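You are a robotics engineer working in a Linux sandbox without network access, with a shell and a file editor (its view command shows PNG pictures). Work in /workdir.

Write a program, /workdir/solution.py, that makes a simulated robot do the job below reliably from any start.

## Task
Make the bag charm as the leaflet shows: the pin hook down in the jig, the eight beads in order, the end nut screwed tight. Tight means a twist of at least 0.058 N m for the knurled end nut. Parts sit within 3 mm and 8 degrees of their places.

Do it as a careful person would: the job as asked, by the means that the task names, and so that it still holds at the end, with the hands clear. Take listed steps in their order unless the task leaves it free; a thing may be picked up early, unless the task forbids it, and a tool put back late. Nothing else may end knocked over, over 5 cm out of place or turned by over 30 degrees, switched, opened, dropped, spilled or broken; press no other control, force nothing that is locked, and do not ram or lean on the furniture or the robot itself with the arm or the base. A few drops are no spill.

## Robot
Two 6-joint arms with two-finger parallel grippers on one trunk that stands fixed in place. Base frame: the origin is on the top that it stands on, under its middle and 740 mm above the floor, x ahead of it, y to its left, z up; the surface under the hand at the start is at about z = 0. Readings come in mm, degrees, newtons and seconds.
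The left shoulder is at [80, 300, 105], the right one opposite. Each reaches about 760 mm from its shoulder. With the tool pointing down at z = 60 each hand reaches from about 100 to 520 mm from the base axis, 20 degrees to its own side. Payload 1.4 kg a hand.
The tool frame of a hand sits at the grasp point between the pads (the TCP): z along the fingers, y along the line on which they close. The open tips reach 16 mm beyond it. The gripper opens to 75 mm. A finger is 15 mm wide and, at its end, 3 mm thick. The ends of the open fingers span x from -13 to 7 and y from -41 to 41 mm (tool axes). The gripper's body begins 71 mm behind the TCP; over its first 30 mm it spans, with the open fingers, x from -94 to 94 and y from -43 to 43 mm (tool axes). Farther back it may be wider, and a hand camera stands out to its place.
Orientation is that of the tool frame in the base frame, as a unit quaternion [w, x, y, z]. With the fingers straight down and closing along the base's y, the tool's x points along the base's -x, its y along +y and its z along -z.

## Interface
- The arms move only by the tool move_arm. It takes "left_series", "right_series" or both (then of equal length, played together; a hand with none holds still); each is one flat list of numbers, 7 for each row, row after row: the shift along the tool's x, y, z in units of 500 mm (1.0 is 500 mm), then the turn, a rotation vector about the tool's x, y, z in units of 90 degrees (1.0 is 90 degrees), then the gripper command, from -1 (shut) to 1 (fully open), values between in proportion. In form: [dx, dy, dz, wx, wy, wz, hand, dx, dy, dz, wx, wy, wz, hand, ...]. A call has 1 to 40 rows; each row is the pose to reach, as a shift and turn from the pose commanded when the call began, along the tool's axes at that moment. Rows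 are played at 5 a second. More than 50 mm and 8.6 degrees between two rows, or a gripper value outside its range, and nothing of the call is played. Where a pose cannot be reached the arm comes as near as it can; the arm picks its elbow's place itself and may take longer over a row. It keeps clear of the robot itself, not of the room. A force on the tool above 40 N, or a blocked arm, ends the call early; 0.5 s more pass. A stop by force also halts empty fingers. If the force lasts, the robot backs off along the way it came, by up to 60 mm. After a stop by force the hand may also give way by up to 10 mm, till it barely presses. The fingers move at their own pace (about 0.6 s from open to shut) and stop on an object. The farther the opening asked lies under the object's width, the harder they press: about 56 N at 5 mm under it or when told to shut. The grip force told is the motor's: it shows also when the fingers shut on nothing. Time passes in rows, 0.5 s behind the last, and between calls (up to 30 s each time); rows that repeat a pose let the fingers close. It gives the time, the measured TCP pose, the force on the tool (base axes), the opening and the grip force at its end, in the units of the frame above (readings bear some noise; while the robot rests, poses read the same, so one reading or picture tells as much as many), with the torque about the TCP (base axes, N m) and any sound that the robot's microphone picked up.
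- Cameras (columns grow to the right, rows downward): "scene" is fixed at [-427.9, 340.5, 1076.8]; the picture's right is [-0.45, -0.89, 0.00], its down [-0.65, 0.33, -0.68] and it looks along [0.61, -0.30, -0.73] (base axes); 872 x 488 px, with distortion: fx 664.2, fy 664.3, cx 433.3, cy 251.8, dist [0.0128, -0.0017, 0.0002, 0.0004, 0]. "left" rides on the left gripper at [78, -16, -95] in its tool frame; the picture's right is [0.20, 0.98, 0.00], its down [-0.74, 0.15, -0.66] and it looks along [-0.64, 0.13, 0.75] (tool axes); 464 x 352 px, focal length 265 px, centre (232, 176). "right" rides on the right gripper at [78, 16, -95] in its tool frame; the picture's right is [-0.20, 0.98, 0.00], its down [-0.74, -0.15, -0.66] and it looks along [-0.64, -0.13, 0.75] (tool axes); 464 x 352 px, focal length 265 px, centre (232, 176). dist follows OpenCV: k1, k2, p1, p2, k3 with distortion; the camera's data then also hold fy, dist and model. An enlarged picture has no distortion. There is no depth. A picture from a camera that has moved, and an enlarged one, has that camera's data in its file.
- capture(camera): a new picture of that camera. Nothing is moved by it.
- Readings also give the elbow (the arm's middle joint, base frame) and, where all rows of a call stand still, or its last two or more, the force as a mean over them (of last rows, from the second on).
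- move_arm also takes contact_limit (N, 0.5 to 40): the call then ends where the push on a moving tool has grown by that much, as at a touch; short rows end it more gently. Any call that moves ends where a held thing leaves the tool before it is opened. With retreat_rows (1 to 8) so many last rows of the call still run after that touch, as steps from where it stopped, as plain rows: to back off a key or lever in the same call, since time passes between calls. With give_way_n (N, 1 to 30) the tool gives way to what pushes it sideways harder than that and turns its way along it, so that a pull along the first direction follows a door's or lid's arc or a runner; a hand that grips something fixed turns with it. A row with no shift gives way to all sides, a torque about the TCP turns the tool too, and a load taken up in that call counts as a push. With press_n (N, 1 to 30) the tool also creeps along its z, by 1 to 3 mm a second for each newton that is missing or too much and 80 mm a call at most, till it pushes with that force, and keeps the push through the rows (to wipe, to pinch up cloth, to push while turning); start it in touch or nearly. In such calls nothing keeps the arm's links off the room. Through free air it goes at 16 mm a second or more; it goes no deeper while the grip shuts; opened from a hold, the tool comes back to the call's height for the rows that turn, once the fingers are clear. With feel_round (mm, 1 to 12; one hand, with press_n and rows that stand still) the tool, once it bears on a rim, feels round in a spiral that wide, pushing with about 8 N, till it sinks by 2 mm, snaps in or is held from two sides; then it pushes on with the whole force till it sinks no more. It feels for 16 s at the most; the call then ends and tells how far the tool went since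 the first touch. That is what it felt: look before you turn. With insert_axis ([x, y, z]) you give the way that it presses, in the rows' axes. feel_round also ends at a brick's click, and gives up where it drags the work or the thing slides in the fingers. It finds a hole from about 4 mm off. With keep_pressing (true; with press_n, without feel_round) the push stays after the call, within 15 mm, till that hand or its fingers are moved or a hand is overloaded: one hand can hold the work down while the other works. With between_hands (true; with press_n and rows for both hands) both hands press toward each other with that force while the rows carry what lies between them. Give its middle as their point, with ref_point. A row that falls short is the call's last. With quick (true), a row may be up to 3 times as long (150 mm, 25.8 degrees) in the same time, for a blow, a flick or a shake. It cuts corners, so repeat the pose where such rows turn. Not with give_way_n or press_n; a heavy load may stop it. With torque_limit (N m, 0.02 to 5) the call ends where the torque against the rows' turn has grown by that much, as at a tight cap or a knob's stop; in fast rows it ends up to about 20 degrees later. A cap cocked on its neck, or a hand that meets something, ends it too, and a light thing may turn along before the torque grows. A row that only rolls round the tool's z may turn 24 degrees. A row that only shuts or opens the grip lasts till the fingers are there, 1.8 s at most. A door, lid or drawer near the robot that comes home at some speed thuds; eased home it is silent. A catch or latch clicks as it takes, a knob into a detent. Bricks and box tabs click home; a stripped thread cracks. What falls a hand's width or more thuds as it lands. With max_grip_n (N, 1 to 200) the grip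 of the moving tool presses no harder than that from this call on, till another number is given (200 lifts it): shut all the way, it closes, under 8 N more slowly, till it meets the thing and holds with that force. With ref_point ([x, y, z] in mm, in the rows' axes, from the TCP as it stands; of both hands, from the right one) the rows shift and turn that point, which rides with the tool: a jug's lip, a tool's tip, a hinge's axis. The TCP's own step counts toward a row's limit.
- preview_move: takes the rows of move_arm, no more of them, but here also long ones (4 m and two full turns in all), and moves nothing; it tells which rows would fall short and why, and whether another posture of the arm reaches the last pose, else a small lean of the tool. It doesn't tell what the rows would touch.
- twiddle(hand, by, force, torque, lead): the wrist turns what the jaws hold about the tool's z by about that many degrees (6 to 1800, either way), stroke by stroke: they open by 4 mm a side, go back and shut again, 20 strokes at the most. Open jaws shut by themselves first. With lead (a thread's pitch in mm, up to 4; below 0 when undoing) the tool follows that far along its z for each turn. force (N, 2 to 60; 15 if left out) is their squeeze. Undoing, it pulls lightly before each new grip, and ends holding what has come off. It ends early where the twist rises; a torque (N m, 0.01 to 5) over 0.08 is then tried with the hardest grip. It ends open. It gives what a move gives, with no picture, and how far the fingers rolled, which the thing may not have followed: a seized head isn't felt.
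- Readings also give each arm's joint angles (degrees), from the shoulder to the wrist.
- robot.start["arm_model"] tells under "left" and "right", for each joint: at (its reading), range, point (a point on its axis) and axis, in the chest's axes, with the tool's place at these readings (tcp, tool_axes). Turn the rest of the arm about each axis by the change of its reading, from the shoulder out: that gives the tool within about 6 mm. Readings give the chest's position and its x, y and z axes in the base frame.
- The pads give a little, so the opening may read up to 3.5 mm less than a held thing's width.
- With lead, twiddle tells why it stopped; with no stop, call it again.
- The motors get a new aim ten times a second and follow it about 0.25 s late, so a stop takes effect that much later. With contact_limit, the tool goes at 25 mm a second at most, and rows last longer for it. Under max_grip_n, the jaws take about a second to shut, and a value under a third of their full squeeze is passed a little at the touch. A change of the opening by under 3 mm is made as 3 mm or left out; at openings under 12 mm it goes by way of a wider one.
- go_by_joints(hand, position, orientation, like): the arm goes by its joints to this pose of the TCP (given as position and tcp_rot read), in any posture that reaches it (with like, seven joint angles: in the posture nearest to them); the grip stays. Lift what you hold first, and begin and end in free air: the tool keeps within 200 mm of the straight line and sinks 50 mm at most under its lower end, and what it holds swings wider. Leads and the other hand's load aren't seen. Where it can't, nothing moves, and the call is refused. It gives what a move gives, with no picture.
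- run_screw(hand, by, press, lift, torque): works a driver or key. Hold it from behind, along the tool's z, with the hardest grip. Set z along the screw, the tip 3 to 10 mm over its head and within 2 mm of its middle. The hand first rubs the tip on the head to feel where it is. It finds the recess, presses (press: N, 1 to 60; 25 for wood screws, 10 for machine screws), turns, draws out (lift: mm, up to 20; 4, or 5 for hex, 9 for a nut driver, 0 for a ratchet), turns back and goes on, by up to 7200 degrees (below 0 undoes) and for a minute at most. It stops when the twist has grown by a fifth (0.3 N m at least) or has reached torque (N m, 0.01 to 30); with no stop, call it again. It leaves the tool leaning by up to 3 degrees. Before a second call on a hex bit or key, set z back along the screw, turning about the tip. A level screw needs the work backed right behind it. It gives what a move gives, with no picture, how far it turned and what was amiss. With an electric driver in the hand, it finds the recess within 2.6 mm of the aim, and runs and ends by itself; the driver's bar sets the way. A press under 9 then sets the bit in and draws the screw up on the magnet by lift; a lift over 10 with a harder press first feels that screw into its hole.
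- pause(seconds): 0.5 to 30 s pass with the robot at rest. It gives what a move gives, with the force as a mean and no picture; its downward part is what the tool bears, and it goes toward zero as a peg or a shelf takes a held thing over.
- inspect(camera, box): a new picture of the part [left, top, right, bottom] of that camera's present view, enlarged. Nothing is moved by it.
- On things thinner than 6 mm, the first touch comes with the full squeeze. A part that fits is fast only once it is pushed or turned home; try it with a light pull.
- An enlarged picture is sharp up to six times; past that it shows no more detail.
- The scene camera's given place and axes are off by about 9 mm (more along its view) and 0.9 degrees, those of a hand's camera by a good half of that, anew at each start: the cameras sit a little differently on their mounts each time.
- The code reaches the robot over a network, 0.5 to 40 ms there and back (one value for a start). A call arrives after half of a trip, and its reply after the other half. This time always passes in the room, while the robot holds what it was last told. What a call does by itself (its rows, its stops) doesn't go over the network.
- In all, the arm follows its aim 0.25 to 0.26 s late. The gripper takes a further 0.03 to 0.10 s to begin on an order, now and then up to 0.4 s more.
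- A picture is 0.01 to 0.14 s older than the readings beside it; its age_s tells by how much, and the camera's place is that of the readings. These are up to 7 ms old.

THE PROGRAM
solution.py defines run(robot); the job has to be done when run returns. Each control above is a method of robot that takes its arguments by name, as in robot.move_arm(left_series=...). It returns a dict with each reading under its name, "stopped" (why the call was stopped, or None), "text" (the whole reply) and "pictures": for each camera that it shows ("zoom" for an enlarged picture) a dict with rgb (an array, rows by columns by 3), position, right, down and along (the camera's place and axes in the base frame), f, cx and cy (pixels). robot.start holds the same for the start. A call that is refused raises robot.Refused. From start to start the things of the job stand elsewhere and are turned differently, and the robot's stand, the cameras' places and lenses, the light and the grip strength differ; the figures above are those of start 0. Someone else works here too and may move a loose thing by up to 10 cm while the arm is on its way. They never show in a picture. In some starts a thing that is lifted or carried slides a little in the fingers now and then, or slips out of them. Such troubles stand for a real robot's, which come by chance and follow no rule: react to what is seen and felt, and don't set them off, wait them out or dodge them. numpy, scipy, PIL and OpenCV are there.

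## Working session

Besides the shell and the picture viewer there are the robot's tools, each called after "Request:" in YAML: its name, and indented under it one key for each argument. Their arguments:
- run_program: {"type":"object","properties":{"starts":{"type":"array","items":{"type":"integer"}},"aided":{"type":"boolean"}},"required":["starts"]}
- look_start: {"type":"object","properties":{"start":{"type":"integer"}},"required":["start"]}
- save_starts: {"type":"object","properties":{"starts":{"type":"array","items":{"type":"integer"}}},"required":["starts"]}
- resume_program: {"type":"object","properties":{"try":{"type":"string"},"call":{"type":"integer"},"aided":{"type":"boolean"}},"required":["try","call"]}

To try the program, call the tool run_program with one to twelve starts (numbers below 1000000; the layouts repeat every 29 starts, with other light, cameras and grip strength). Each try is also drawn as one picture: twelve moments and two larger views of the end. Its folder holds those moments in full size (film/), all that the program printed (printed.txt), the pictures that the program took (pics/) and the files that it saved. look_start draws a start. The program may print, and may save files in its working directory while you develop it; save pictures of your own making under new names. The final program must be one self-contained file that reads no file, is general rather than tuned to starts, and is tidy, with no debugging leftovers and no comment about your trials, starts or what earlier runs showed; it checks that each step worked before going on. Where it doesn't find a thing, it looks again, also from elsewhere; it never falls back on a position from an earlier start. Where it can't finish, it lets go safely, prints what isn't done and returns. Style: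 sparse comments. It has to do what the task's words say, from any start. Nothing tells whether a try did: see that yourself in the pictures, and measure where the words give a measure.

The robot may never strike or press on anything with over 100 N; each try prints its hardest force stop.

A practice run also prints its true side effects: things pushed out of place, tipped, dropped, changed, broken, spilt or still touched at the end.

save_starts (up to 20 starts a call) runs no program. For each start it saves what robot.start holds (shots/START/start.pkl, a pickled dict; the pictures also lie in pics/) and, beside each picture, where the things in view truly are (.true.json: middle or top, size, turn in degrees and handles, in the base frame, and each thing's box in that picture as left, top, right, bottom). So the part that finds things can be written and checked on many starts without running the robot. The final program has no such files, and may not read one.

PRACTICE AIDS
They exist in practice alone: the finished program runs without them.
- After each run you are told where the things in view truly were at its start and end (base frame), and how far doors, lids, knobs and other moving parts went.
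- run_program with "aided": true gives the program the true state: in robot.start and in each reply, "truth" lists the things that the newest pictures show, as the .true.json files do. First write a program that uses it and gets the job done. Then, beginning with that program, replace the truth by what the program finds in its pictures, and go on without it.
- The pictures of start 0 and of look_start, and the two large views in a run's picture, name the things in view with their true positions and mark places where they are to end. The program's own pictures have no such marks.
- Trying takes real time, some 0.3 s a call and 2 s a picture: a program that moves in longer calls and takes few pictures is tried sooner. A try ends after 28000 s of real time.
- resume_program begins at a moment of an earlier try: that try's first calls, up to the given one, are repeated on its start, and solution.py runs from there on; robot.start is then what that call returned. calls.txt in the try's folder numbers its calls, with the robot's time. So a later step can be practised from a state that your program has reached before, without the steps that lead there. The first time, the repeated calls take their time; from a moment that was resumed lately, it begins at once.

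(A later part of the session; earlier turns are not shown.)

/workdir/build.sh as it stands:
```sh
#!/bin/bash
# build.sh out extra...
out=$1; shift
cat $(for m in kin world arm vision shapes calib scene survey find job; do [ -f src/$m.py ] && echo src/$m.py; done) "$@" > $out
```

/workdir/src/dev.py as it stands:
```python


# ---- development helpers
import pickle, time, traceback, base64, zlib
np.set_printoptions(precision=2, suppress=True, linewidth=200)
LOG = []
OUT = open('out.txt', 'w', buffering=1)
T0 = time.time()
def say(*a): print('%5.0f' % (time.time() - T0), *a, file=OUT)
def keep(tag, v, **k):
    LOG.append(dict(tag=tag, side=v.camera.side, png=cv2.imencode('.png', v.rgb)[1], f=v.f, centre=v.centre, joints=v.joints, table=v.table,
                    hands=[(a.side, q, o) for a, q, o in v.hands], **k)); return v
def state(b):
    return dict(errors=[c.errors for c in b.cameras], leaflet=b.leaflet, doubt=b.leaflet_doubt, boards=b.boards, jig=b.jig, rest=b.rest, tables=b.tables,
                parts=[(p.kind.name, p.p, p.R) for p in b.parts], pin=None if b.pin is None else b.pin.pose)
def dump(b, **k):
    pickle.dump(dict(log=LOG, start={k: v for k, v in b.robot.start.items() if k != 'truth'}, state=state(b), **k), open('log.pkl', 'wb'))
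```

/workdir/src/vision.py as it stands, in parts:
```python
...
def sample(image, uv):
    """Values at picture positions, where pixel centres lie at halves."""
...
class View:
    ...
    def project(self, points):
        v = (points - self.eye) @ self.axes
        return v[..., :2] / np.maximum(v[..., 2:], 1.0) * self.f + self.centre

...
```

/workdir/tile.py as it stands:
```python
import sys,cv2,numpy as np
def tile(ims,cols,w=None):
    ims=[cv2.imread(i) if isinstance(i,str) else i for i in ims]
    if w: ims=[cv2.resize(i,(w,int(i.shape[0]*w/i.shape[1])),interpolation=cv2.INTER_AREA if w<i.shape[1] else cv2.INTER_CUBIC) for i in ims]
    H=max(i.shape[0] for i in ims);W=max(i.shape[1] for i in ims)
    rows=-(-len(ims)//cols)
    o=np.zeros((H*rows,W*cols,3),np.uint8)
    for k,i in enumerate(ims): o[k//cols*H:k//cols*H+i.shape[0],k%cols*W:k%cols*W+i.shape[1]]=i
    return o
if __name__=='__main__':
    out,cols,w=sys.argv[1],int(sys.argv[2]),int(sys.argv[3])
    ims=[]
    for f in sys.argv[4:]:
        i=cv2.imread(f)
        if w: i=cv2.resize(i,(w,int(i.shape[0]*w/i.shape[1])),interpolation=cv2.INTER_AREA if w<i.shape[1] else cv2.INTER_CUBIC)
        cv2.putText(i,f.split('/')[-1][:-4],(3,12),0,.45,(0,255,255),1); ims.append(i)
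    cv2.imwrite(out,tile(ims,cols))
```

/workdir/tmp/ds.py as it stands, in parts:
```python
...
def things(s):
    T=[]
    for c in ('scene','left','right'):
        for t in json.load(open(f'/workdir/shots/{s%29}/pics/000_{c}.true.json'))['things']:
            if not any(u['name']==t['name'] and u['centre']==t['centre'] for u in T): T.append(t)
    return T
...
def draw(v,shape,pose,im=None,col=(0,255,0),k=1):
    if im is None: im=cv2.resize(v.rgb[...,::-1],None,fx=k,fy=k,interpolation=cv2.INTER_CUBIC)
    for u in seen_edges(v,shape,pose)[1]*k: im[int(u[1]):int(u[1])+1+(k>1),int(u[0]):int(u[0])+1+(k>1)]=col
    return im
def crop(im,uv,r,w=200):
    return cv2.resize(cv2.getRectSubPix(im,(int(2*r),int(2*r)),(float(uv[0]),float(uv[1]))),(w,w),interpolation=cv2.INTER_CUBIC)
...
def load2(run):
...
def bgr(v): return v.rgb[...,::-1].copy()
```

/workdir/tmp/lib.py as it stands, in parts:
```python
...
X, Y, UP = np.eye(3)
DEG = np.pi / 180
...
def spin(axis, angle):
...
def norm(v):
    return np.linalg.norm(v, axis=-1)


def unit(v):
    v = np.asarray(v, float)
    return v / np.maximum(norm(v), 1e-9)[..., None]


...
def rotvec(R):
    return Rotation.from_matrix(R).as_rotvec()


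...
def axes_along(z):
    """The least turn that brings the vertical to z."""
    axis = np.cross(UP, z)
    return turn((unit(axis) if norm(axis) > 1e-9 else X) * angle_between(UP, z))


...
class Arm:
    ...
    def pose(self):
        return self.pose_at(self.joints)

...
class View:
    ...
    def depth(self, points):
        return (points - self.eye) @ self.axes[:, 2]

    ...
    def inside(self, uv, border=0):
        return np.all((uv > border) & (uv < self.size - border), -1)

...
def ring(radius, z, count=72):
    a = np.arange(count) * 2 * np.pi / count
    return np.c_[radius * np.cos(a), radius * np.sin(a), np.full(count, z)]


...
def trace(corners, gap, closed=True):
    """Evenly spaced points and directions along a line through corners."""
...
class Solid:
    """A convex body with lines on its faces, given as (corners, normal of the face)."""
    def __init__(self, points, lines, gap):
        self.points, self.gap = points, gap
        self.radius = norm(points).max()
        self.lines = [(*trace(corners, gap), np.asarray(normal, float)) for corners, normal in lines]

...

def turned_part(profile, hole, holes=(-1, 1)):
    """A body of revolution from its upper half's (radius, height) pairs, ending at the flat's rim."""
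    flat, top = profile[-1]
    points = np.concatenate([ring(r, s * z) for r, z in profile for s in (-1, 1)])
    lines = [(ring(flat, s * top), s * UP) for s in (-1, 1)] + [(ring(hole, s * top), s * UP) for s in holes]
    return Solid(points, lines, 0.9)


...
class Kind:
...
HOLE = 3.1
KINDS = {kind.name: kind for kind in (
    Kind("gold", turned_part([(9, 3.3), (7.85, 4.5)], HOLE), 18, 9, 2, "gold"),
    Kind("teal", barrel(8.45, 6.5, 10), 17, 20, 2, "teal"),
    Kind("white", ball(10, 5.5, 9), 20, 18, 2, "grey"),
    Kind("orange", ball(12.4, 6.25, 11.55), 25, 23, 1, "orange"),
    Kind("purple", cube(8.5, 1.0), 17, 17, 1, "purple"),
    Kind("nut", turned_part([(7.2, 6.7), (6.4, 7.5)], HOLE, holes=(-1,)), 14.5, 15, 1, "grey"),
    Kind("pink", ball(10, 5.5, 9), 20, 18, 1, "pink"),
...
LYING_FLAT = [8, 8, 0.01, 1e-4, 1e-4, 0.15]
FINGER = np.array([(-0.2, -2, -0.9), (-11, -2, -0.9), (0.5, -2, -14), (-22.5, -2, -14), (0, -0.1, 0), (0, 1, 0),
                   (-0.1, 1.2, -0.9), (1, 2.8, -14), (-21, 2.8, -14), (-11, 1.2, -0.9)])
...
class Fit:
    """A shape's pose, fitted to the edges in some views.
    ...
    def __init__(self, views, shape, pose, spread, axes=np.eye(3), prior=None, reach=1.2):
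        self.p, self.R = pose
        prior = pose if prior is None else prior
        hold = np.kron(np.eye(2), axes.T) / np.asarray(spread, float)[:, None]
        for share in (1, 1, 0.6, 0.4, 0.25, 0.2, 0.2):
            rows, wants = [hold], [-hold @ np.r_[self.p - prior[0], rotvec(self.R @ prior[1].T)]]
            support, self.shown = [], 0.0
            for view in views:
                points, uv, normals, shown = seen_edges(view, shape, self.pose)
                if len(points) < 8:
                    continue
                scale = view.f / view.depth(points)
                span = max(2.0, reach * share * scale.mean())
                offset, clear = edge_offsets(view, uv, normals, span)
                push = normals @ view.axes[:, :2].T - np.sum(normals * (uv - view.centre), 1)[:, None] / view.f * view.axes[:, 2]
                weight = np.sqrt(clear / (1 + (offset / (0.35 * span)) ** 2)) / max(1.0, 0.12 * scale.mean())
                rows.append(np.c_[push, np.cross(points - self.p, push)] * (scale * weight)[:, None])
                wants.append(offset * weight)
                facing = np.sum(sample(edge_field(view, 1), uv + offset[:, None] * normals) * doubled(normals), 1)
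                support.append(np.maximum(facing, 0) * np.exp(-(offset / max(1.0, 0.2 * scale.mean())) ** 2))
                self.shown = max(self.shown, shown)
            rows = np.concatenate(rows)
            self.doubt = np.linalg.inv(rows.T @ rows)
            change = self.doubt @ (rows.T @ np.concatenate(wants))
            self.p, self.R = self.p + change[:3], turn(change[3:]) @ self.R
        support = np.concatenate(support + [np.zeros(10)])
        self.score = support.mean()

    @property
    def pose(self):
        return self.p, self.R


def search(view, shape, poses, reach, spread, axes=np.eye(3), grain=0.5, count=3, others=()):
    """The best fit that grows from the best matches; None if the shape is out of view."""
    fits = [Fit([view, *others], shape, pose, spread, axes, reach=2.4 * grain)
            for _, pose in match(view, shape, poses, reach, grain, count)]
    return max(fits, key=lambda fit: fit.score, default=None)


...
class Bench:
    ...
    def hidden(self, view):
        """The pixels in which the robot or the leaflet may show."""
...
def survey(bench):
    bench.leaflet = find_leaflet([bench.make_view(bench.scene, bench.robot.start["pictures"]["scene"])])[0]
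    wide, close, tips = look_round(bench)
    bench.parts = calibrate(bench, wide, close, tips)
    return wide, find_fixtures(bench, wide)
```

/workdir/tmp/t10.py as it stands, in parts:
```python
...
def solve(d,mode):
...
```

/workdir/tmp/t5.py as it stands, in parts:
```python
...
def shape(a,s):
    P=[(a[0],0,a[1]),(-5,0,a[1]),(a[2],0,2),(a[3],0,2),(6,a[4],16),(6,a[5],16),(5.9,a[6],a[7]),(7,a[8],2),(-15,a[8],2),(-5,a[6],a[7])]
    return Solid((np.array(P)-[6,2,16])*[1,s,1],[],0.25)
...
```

View /workdir/tmp/a.png

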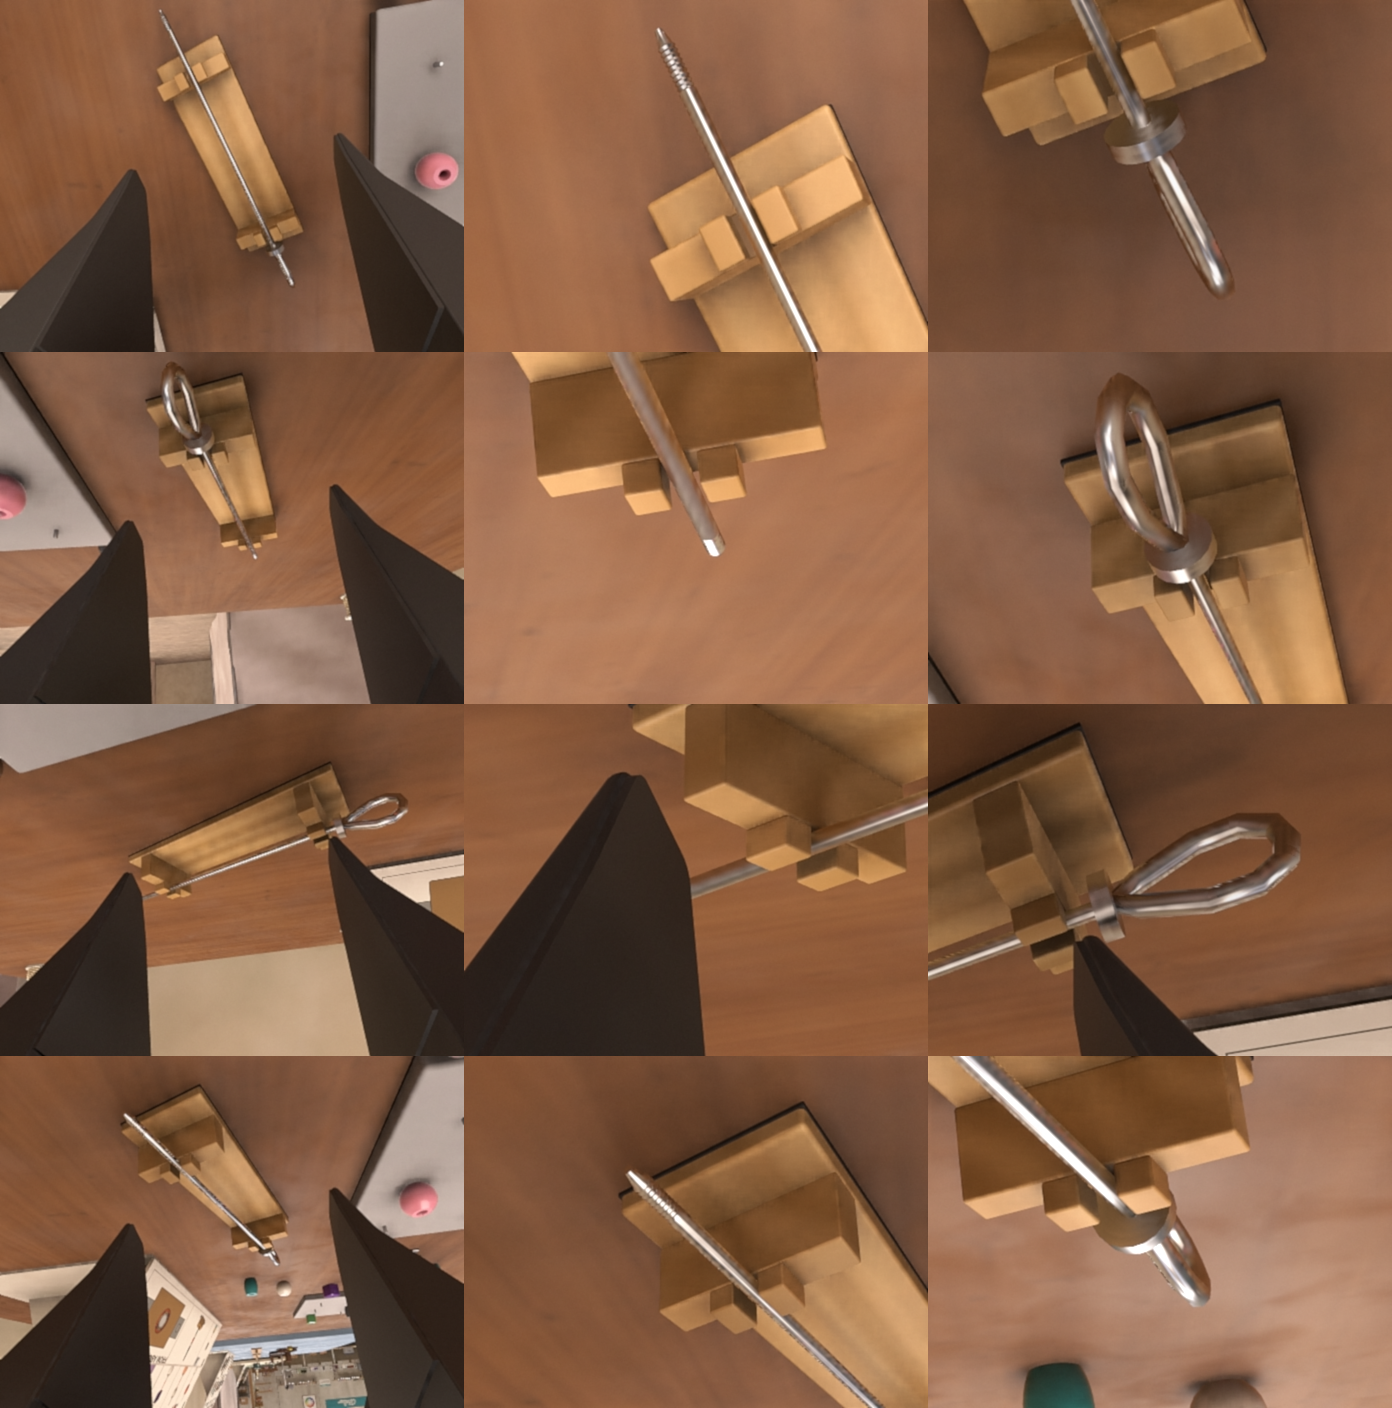

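```bash
cd /workdir/tmp; cat > t15.py <<'E'
from ds import *
b,V=load2('009_start26'); P=[v for v in V if v.tag=='pin']
c,R=b.rest; ax=R[:,0]*np.sign(R[1,0]); sd=np.cross(UP,ax)
def rect(v,o,u,w,ur,wr,k=10):
    a,bb=np.meshgrid(np.arange(*ur,1/k),np.arange(*wr,1/k)[::-1])
    im=sample(v.rgb,v.project(o+a[...,None]*u+bb[...,None]*w))[...,::-1].copy()
    for t in range(ur[0],ur[1],5):
        x=int((t-ur[0])*k); im[:8,x]=(0,255,0); im[::6,x]=(0,255,0); cv2.putText(im,str(t),(x,20),0,.35,(0,255,255))
    for t in range(wr[0],wr[1],5):
        y=int((wr[1]-t)*k)-1; im[y,::6]=(0,255,0); cv2.putText(im,str(t),(0,y),0,.35,(0,255,255))
    return im
ims=[rect(P[8],c,ax,UP,(40,100),(5,40)),rect(P[2],c+21.5*UP,ax,sd,(40,100),(-15,20)),rect(P[1],c+21.5*UP,ax,sd,(-95,-35),(-15,20)),rect(P[1],c+6*UP,ax,sd,(-95,-35),(-25,25),10)[100:450]]
cv2.imwrite('a.png',tile(ims,2))
ims=[bgr(v) for v in V if v.tag=='nut']+[bgr(v) for v in V if v.tag=='jig' and v.e['r']<20]
b,V=load2('009_start15');ims+=[bgr(v) for v in V if v.tag=='nut']
b,V=load2('009_start2');ims+=[bgr(v) for v in V if v.tag=='nut']
cv2.imwrite('b.png',tile(ims,4,340))
E
python t15.py
```

```text
(no output)
```

View /workdir/tmp/a.png

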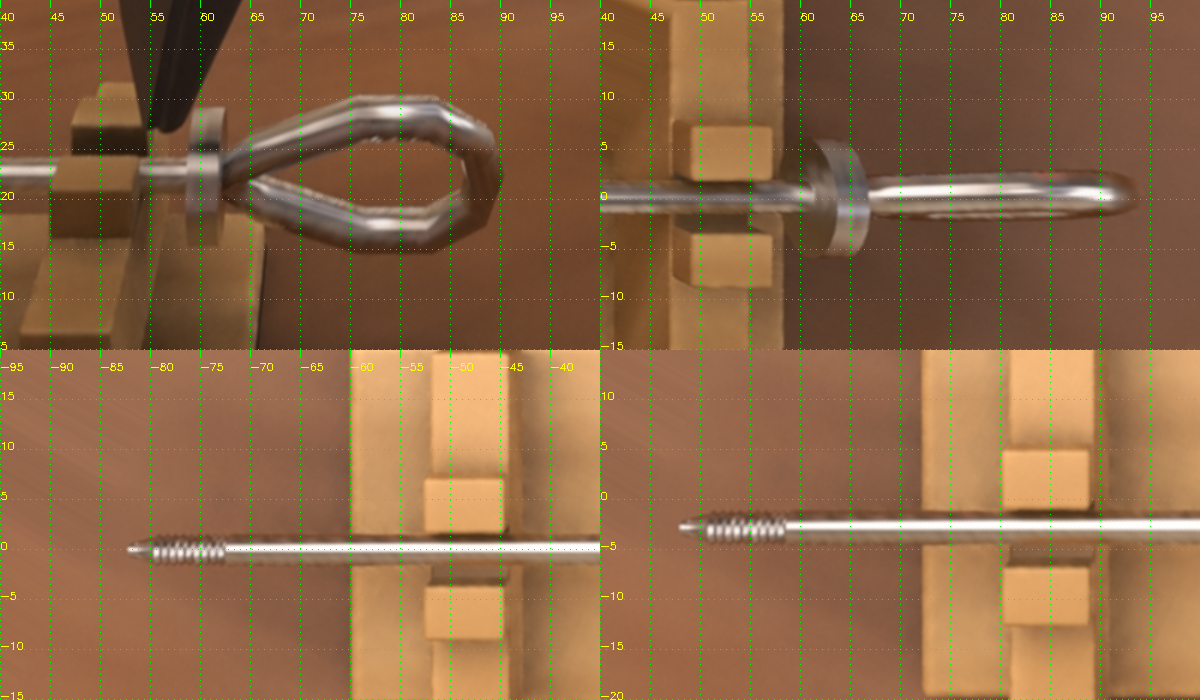

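View /workdir/tmp/b.png

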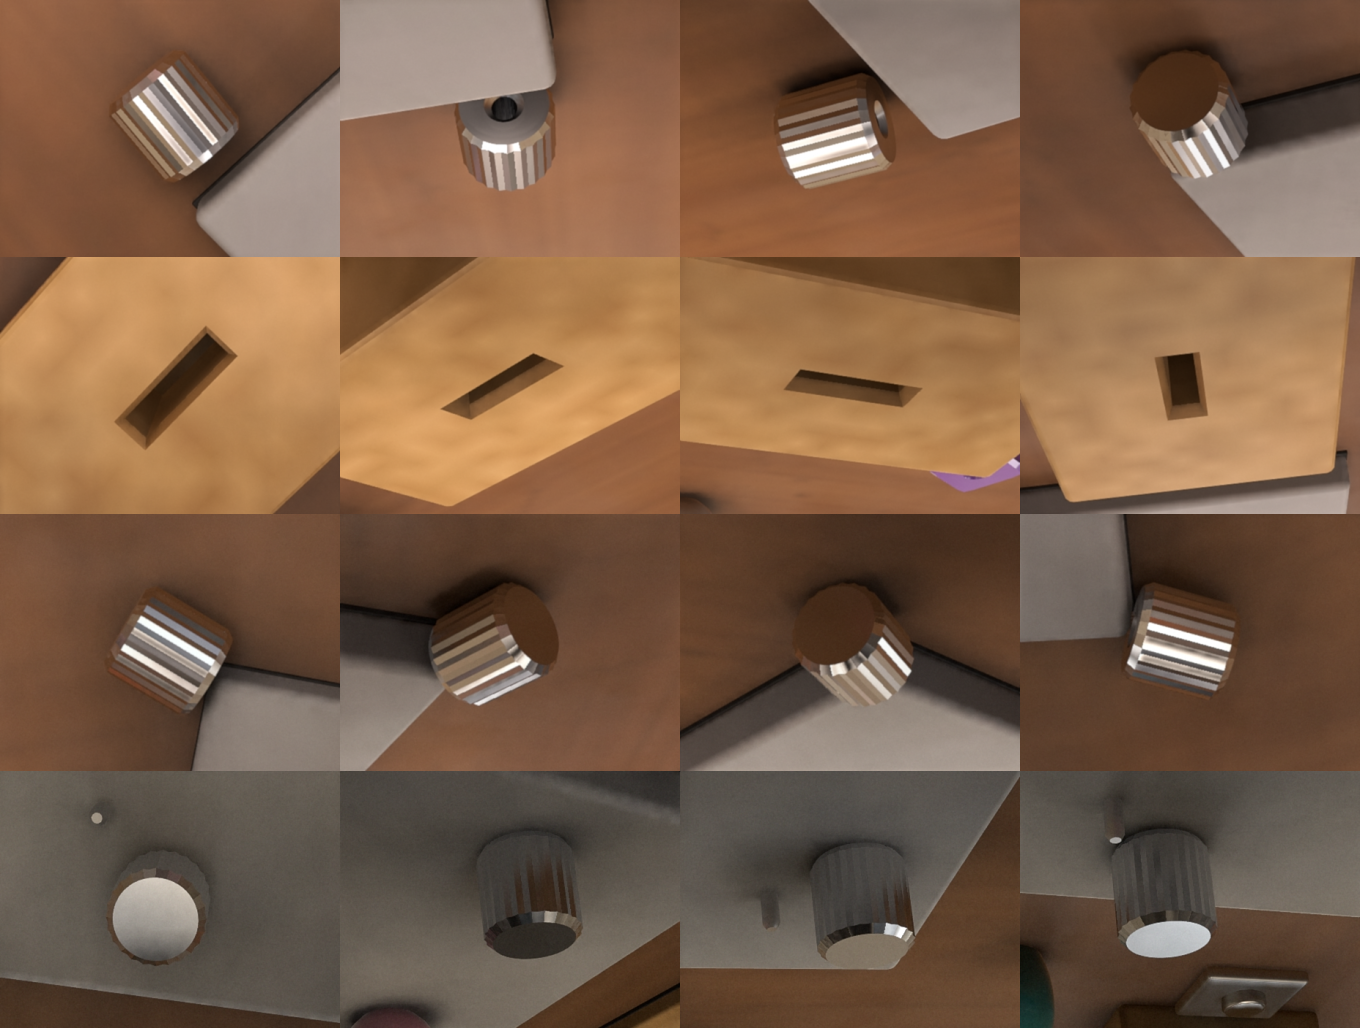

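```bash
cd /workdir
python - <<'E'
s=open('src/shapes.py').read()
s=s.replace('''def turned_part(profile''','''class Wire:
    """A round wire along corners, with a radius at each."""

    def __init__(self, corners, radii, gap):
        self.points, self.directions = trace(corners, gap, closed=False)
        length = np.r_[0, np.cumsum(norm(np.diff(corners, axis=0)))]
        at = (np.arange(len(self.points)) + 0.5) / len(self.points) * length[-1]
        self.radii = np.interp(at, length, np.broadcast_to(radii, len(length)))[:, None]

    def edges(self, eye):
        aside = unit(np.cross(self.directions, eye - self.points)) * self.radii
        return np.r_[self.points + aside, self.points - aside], np.r_[self.directions, self.directions]


class Group:
    def __init__(self, *shapes):
        self.shapes = shapes

    def edges(self, eye):
        return [np.concatenate(part) for part in zip(*(shape.edges(eye) for shape in self.shapes))]


def turned_part(profile''')
s=s.replace("        self.radius = norm(points).max()\n","")
s=s.replace('''FINGER = ''','''
# the pin's origin lies under its collar, its z runs to the tip and its x across the hook
COLLAR, PIN_TIP, HOOK_END = 3.0, 146.5, -27.8
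LOOP = np.array([(1, 0, -1.5), (3.2, 0, -6), (5.6, 0, -13.5), (5.6, 0, -20.5), (3.3, 0, -24.8), (0, 0, -26)])
HOOK = Group(Wire(np.r_[LOOP, LOOP[-2::-1] * [-1, 1, 1]], 1.8, 0.6),
             Solid(np.r_[ring(6, 0), ring(6, COLLAR)], [(ring(6, 0), -UP), (ring(6, COLLAR), UP)], 0.6))
POINT = Solid(np.r_[ring(1.5, PIN_TIP - 10), ring(1.5, PIN_TIP - 2.5), ring(0.45, PIN_TIP)], [], 0.25)


def rod(start):
    return Wire(np.array([start, PIN_TIP - 10])[:, None] * UP, 1.5, 1.2)


PIN = Group(HOOK, rod(COLLAR + 2), POINT)
FINGER = ''')
s=s.replace('''        self.score = support.mean()
''','''        self.score, self.evidence = support.mean(), (support - 0.3).sum()
''')
s=s.replace("return max(fits, key=lambda fit: fit.score, default=None)","return max(fits, key=lambda fit: fit.evidence, default=None)")
s=s.replace('''Kind("nut", turned_part([(7.2, 6.7), (6.4, 7.5)], HOLE, holes=(-1,)), 14.5, 15, 1, "grey")''','''Kind("nut", turned_part([(7.2, 6.3), (6.0, 7.5)], HOLE, holes=(-1, -1)), 14.5, 15, 1, "grey")''')
open('src/shapes.py','w').write(s)
E
./build.sh tmp/lib.py; cd tmp; export OMP_NUM_THREADS=1 OPENBLAS_NUM_THREADS=1; cat > t16.py <<'E'
from ds import *
ims=[]
def hyps(kind,p):
    P=[(p,spin(2,y*DEG)) for y in (range(0,90,10) if kind.square else [0])]
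    P+=[(p,spin(2,y*DEG)@spin(1,np.pi/2)) for y in range(0,360 if kind.name=='nut' else 180,15)]
    if kind.name=='nut': P+=[(p,spin(1,np.pi))]
    return P
G=[]
for s in (26,15,2):
    b,V=load2(f'009_start{s}'); t=[t for t in things(s) if 'nut' in t['name']][0]; k=KINDS['nut']
    N=[v for v in V if v.tag=='nut']; fs=[]
    for v in N:
        t0=time.time(); f=search(v,k.shape,hyps(k,np.array(t['centre'])),8,[4,4,2,.15,.15,.15],count=5)
        print(s,f.p-t['centre'],f.R[:,2],'%.2f %.0f %.2fs'%(f.score,f.evidence,time.time()-t0)); fs.append(f)
        ims.append(crop(draw(v,k.shape,f.pose,k=2),v.project(f.p)*2,30*v.f/v.depth(f.p),260)); G.append((v,f.pose))
    c,R=b.rest
    W=[v for v in V if v.tag=='wide']; masks=[b.hidden(v) for v in W]
    for sg in(-1,1):
        ax=R[:,0]*sg; pose=(c+21.5*UP-63.5*ax,np.c_[UP,np.cross(ax,UP),ax])
        W2=[v for v,m in zip(W,masks) if v.inside(v.project(c),20) and v.depth(c)<1.3*v.f]
        f=Fit(W2,PIN,pose,[2,2,1,.02,.02,.02],reach=3); print(' pin',sg,len(W2),f.p-pose[0],'%.2f %.0f'%(f.score,f.evidence))
        if ax[1]<0:
            for v in [v for v in V if v.tag=='pin' and s==26 and v.e['r']>50]:
                g=search(v,PIN,[f.pose],6,[3,3,3,.03,.03,.03]); print('   ',g.p-f.p,rotvec(g.R@f.R.T)/DEG,'%.2f'%g.score); ims.append(cv2.resize(draw(v,PIN,g.pose,k=2),(260,197),interpolation=cv2.INTER_AREA))
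cv2.imwrite('a.png',tile(ims,6))
mk=lambda a:turned_part([(a[0],a[1]),(a[2],a[3])],a[4],holes=(-1,))
a=np.array([7.2,6.3,6,7.5,3.1])
def sc(a):
    sh=mk(a); return np.mean([Fit([v],sh,p,[1,1,.7,.05,.05,.05],reach=.7).score for v,p in G])
best=sc(a)
for st in(.3,.15):
    for i in range(len(a)):
        for d in(st,-st):
            while True:
                c=a.copy();c[i]+=d;r=sc(c)
                if r>best+1e-4: best,a=r,c
                else: break
print(best,a)
E
python t16.py
```

```text
26 [-1.3  -0.5  -1.45] [0.02 1.   0.03] 0.57 23 0.14s
26 [-0.6   5.05  3.26] [0.02 1.   0.05] 0.41 15 0.14s
26 [-2.79 -0.98  1.74] [-0.01 -1.   -0.01] 0.44 25 0.14s
26 [-2.32 -6.51  1.79] [-0.02 -1.    0.03] 0.50 25 0.17s
 pin -1 3 [ 0.51 -0.74  1.45] 0.43 211
    [-0.83 -0.23  0.08] [ 0.96 -1.39  0.47] 0.35
    [ 0.89 -0.95 -1.42] [ 0.25 -0.5   0.71] 0.34
    [-2.26 -1.2   0.79] [ 0.06 -1.17 -0.77] 0.44
    [-0.86  9.64 -3.88] [3.06 0.33 2.05] 0.27
 pin 1 3 [-0.27 -0.7   1.71] 0.36 94
15 [ 1.67 -0.41 -2.26] [ 0.67  0.74 -0.05] 0.53 20 0.14s
15 [ 3.11 -5.51  3.04] [-0.67 -0.74  0.01] 0.69 51 0.13s
15 [-4.92 -1.82  3.38] [-0.68 -0.73  0.02] 0.52 29 0.14s
15 [ 1.48 -0.02  0.92] [ 0.67  0.74 -0.  ] 0.46 14 0.13s
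 pin -1 3 [-0.32 -0.74  0.1 ] 0.22 -143
 pin 1 3 [0.57 0.25 0.32] 0.19 -207
2 [ 1.07 -0.45  7.02] [ 0.   -0.02  1.  ] 0.60 39 0.12s
2 [-1.24  6.7   3.2 ] [-0.01  0.01  1.  ] 0.65 46 0.13s
2 [-3.    0.87  2.91] [-0.02 -0.01  1.  ] 0.60 39 0.14s
2 [ 6.15 -4.65  2.23] [ 0.01 -0.01  1.  ] 0.70 53 0.15s
 pin -1 3 [ 0.07 -0.61  0.61] 0.42 219
 pin 1 3 [ 0.86  0.55 -0.9 ] 0.36 112
0.5855767114036248 [7.2  6.   6.15 7.35 2.8 ]
```

View /workdir/tmp/a.png

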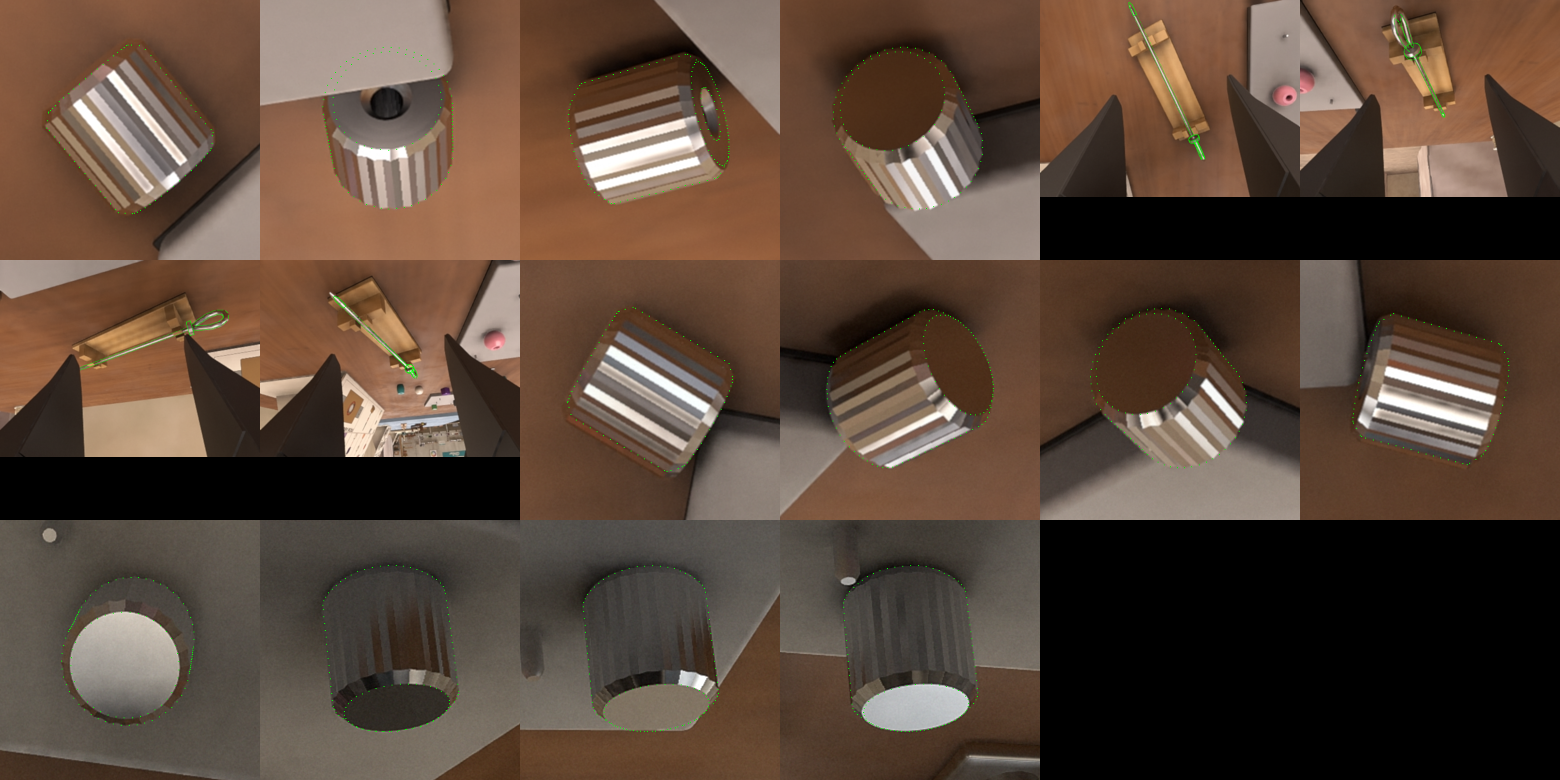

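```bash
cd /workdir/tmp; export OMP_NUM_THREADS=1 OPENBLAS_NUM_THREADS=1; cat > t17.py <<'E'
from ds import *
G=[]
def hyps(kind,p):
    P=[(p,spin(2,0.))]+[(p,spin(2,y*DEG)@spin(1,np.pi/2)) for y in range(0,360,15)]
    return P
AX={26:np.array([0,-1,0]),15:np.array([-.67,-.74,0]),2:UP}
for s in (26,15,2):
    b,V=load2(f'009_start{s}'); t=[t for t in things(s) if 'nut' in t['name']][0]; k=KINDS['nut']
    N=[v for v in V if v.tag=='nut']; fs=[search(v,k.shape,[(np.array(t['centre']),axes_along(AX[s]))],8,[4,4,2,.15,.15,.15],count=5) for v in N]
    A=sum(np.eye(3)-np.outer(d,d) for d in [unit(f.p-v.eye) for f,v in zip(fs,N)]); B=sum((np.eye(3)-np.outer(unit(f.p-v.eye),unit(f.p-v.eye)))@v.eye for f,v in zip(fs,N)); c=np.linalg.solve(A,B)
    print(c,t['centre'],[norm(np.cross(c-v.eye,unit(f.p-v.eye))).round(1) for f,v in zip(fs,N)],[(norm(f.p-v.eye)/norm(c-v.eye)).round(3) for f,v in zip(fs,N)])
    G+=[(v,(v.eye+unit(f.p-v.eye)*norm(c-v.eye),f.R)) for f,v in zip(fs,N)]
def mk(a):
    sh=turned_part([(a[0],a[1]),(a[2],a[3])],a[4],holes=(-1,)); sh.lines.append((*trace(ring(a[5],-a[3]+a[6]),.9),-UP)); return sh
a=np.array([7.5,6.3,6.3,7.6,3.0,1.7,1.2])
def sc(a,G):
    sh=mk(a); return np.mean([Fit([v],sh,p,[1,1,.003,.05,.05,.05],axes_along(unit(p[0]-v.eye)),reach=.7).score for v,p in G])
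for idx,H in (([0,1,2,3],G),([4,5,6],G[1:3])):
  best=sc(a,H)
  for st in(.3,.15,.07):
    for i in idx:
        for d in(st,-st):
            while True:
                c=a.copy();c[i]+=d;r=sc(c,H)
                if r>best+1e-4: best,a=r,c
                else: break
  print(best,a)
cv2.imwrite('a.png',tile([crop(draw(v,mk(a),Fit([v],mk(a),p,[1,1,1,.05,.05,.05]).pose,k=2),v.project(p[0])*2,24*v.f/v.depth(p[0]),400) for v,p in G[1:3]],2))
E
python t17.py
```

```text
[ 369.96 -305.37    6.79] [371.0, -304.0, 7.0] [np.float64(0.9), np.float64(0.3), np.float64(0.9), np.float64(0.8)] [np.float64(1.006), np.float64(0.961), np.float64(0.986), np.float64(0.969)]
[164.25 -92.53   6.93] [163.0, -93.0, 7.0] [np.float64(0.6), np.float64(0.9), np.float64(1.0), np.float64(0.5)] [np.float64(1.013), np.float64(0.962), np.float64(0.959), np.float64(0.994)]
[326.54 -71.09  17.46] [324.0, -73.0, 18.0] [np.float64(1.2), np.float64(0.6), np.float64(0.9), np.float64(1.4)] [np.float64(0.956), np.float64(0.961), np.float64(0.964), np.float64(0.956)]
0.5541347540854559 [7.57 6.37 6.37 7.68 3.   1.7  1.2 ]
0.47092323285008886 [7.57 6.37 6.37 7.68 2.92 2.15 1.2 ]
```

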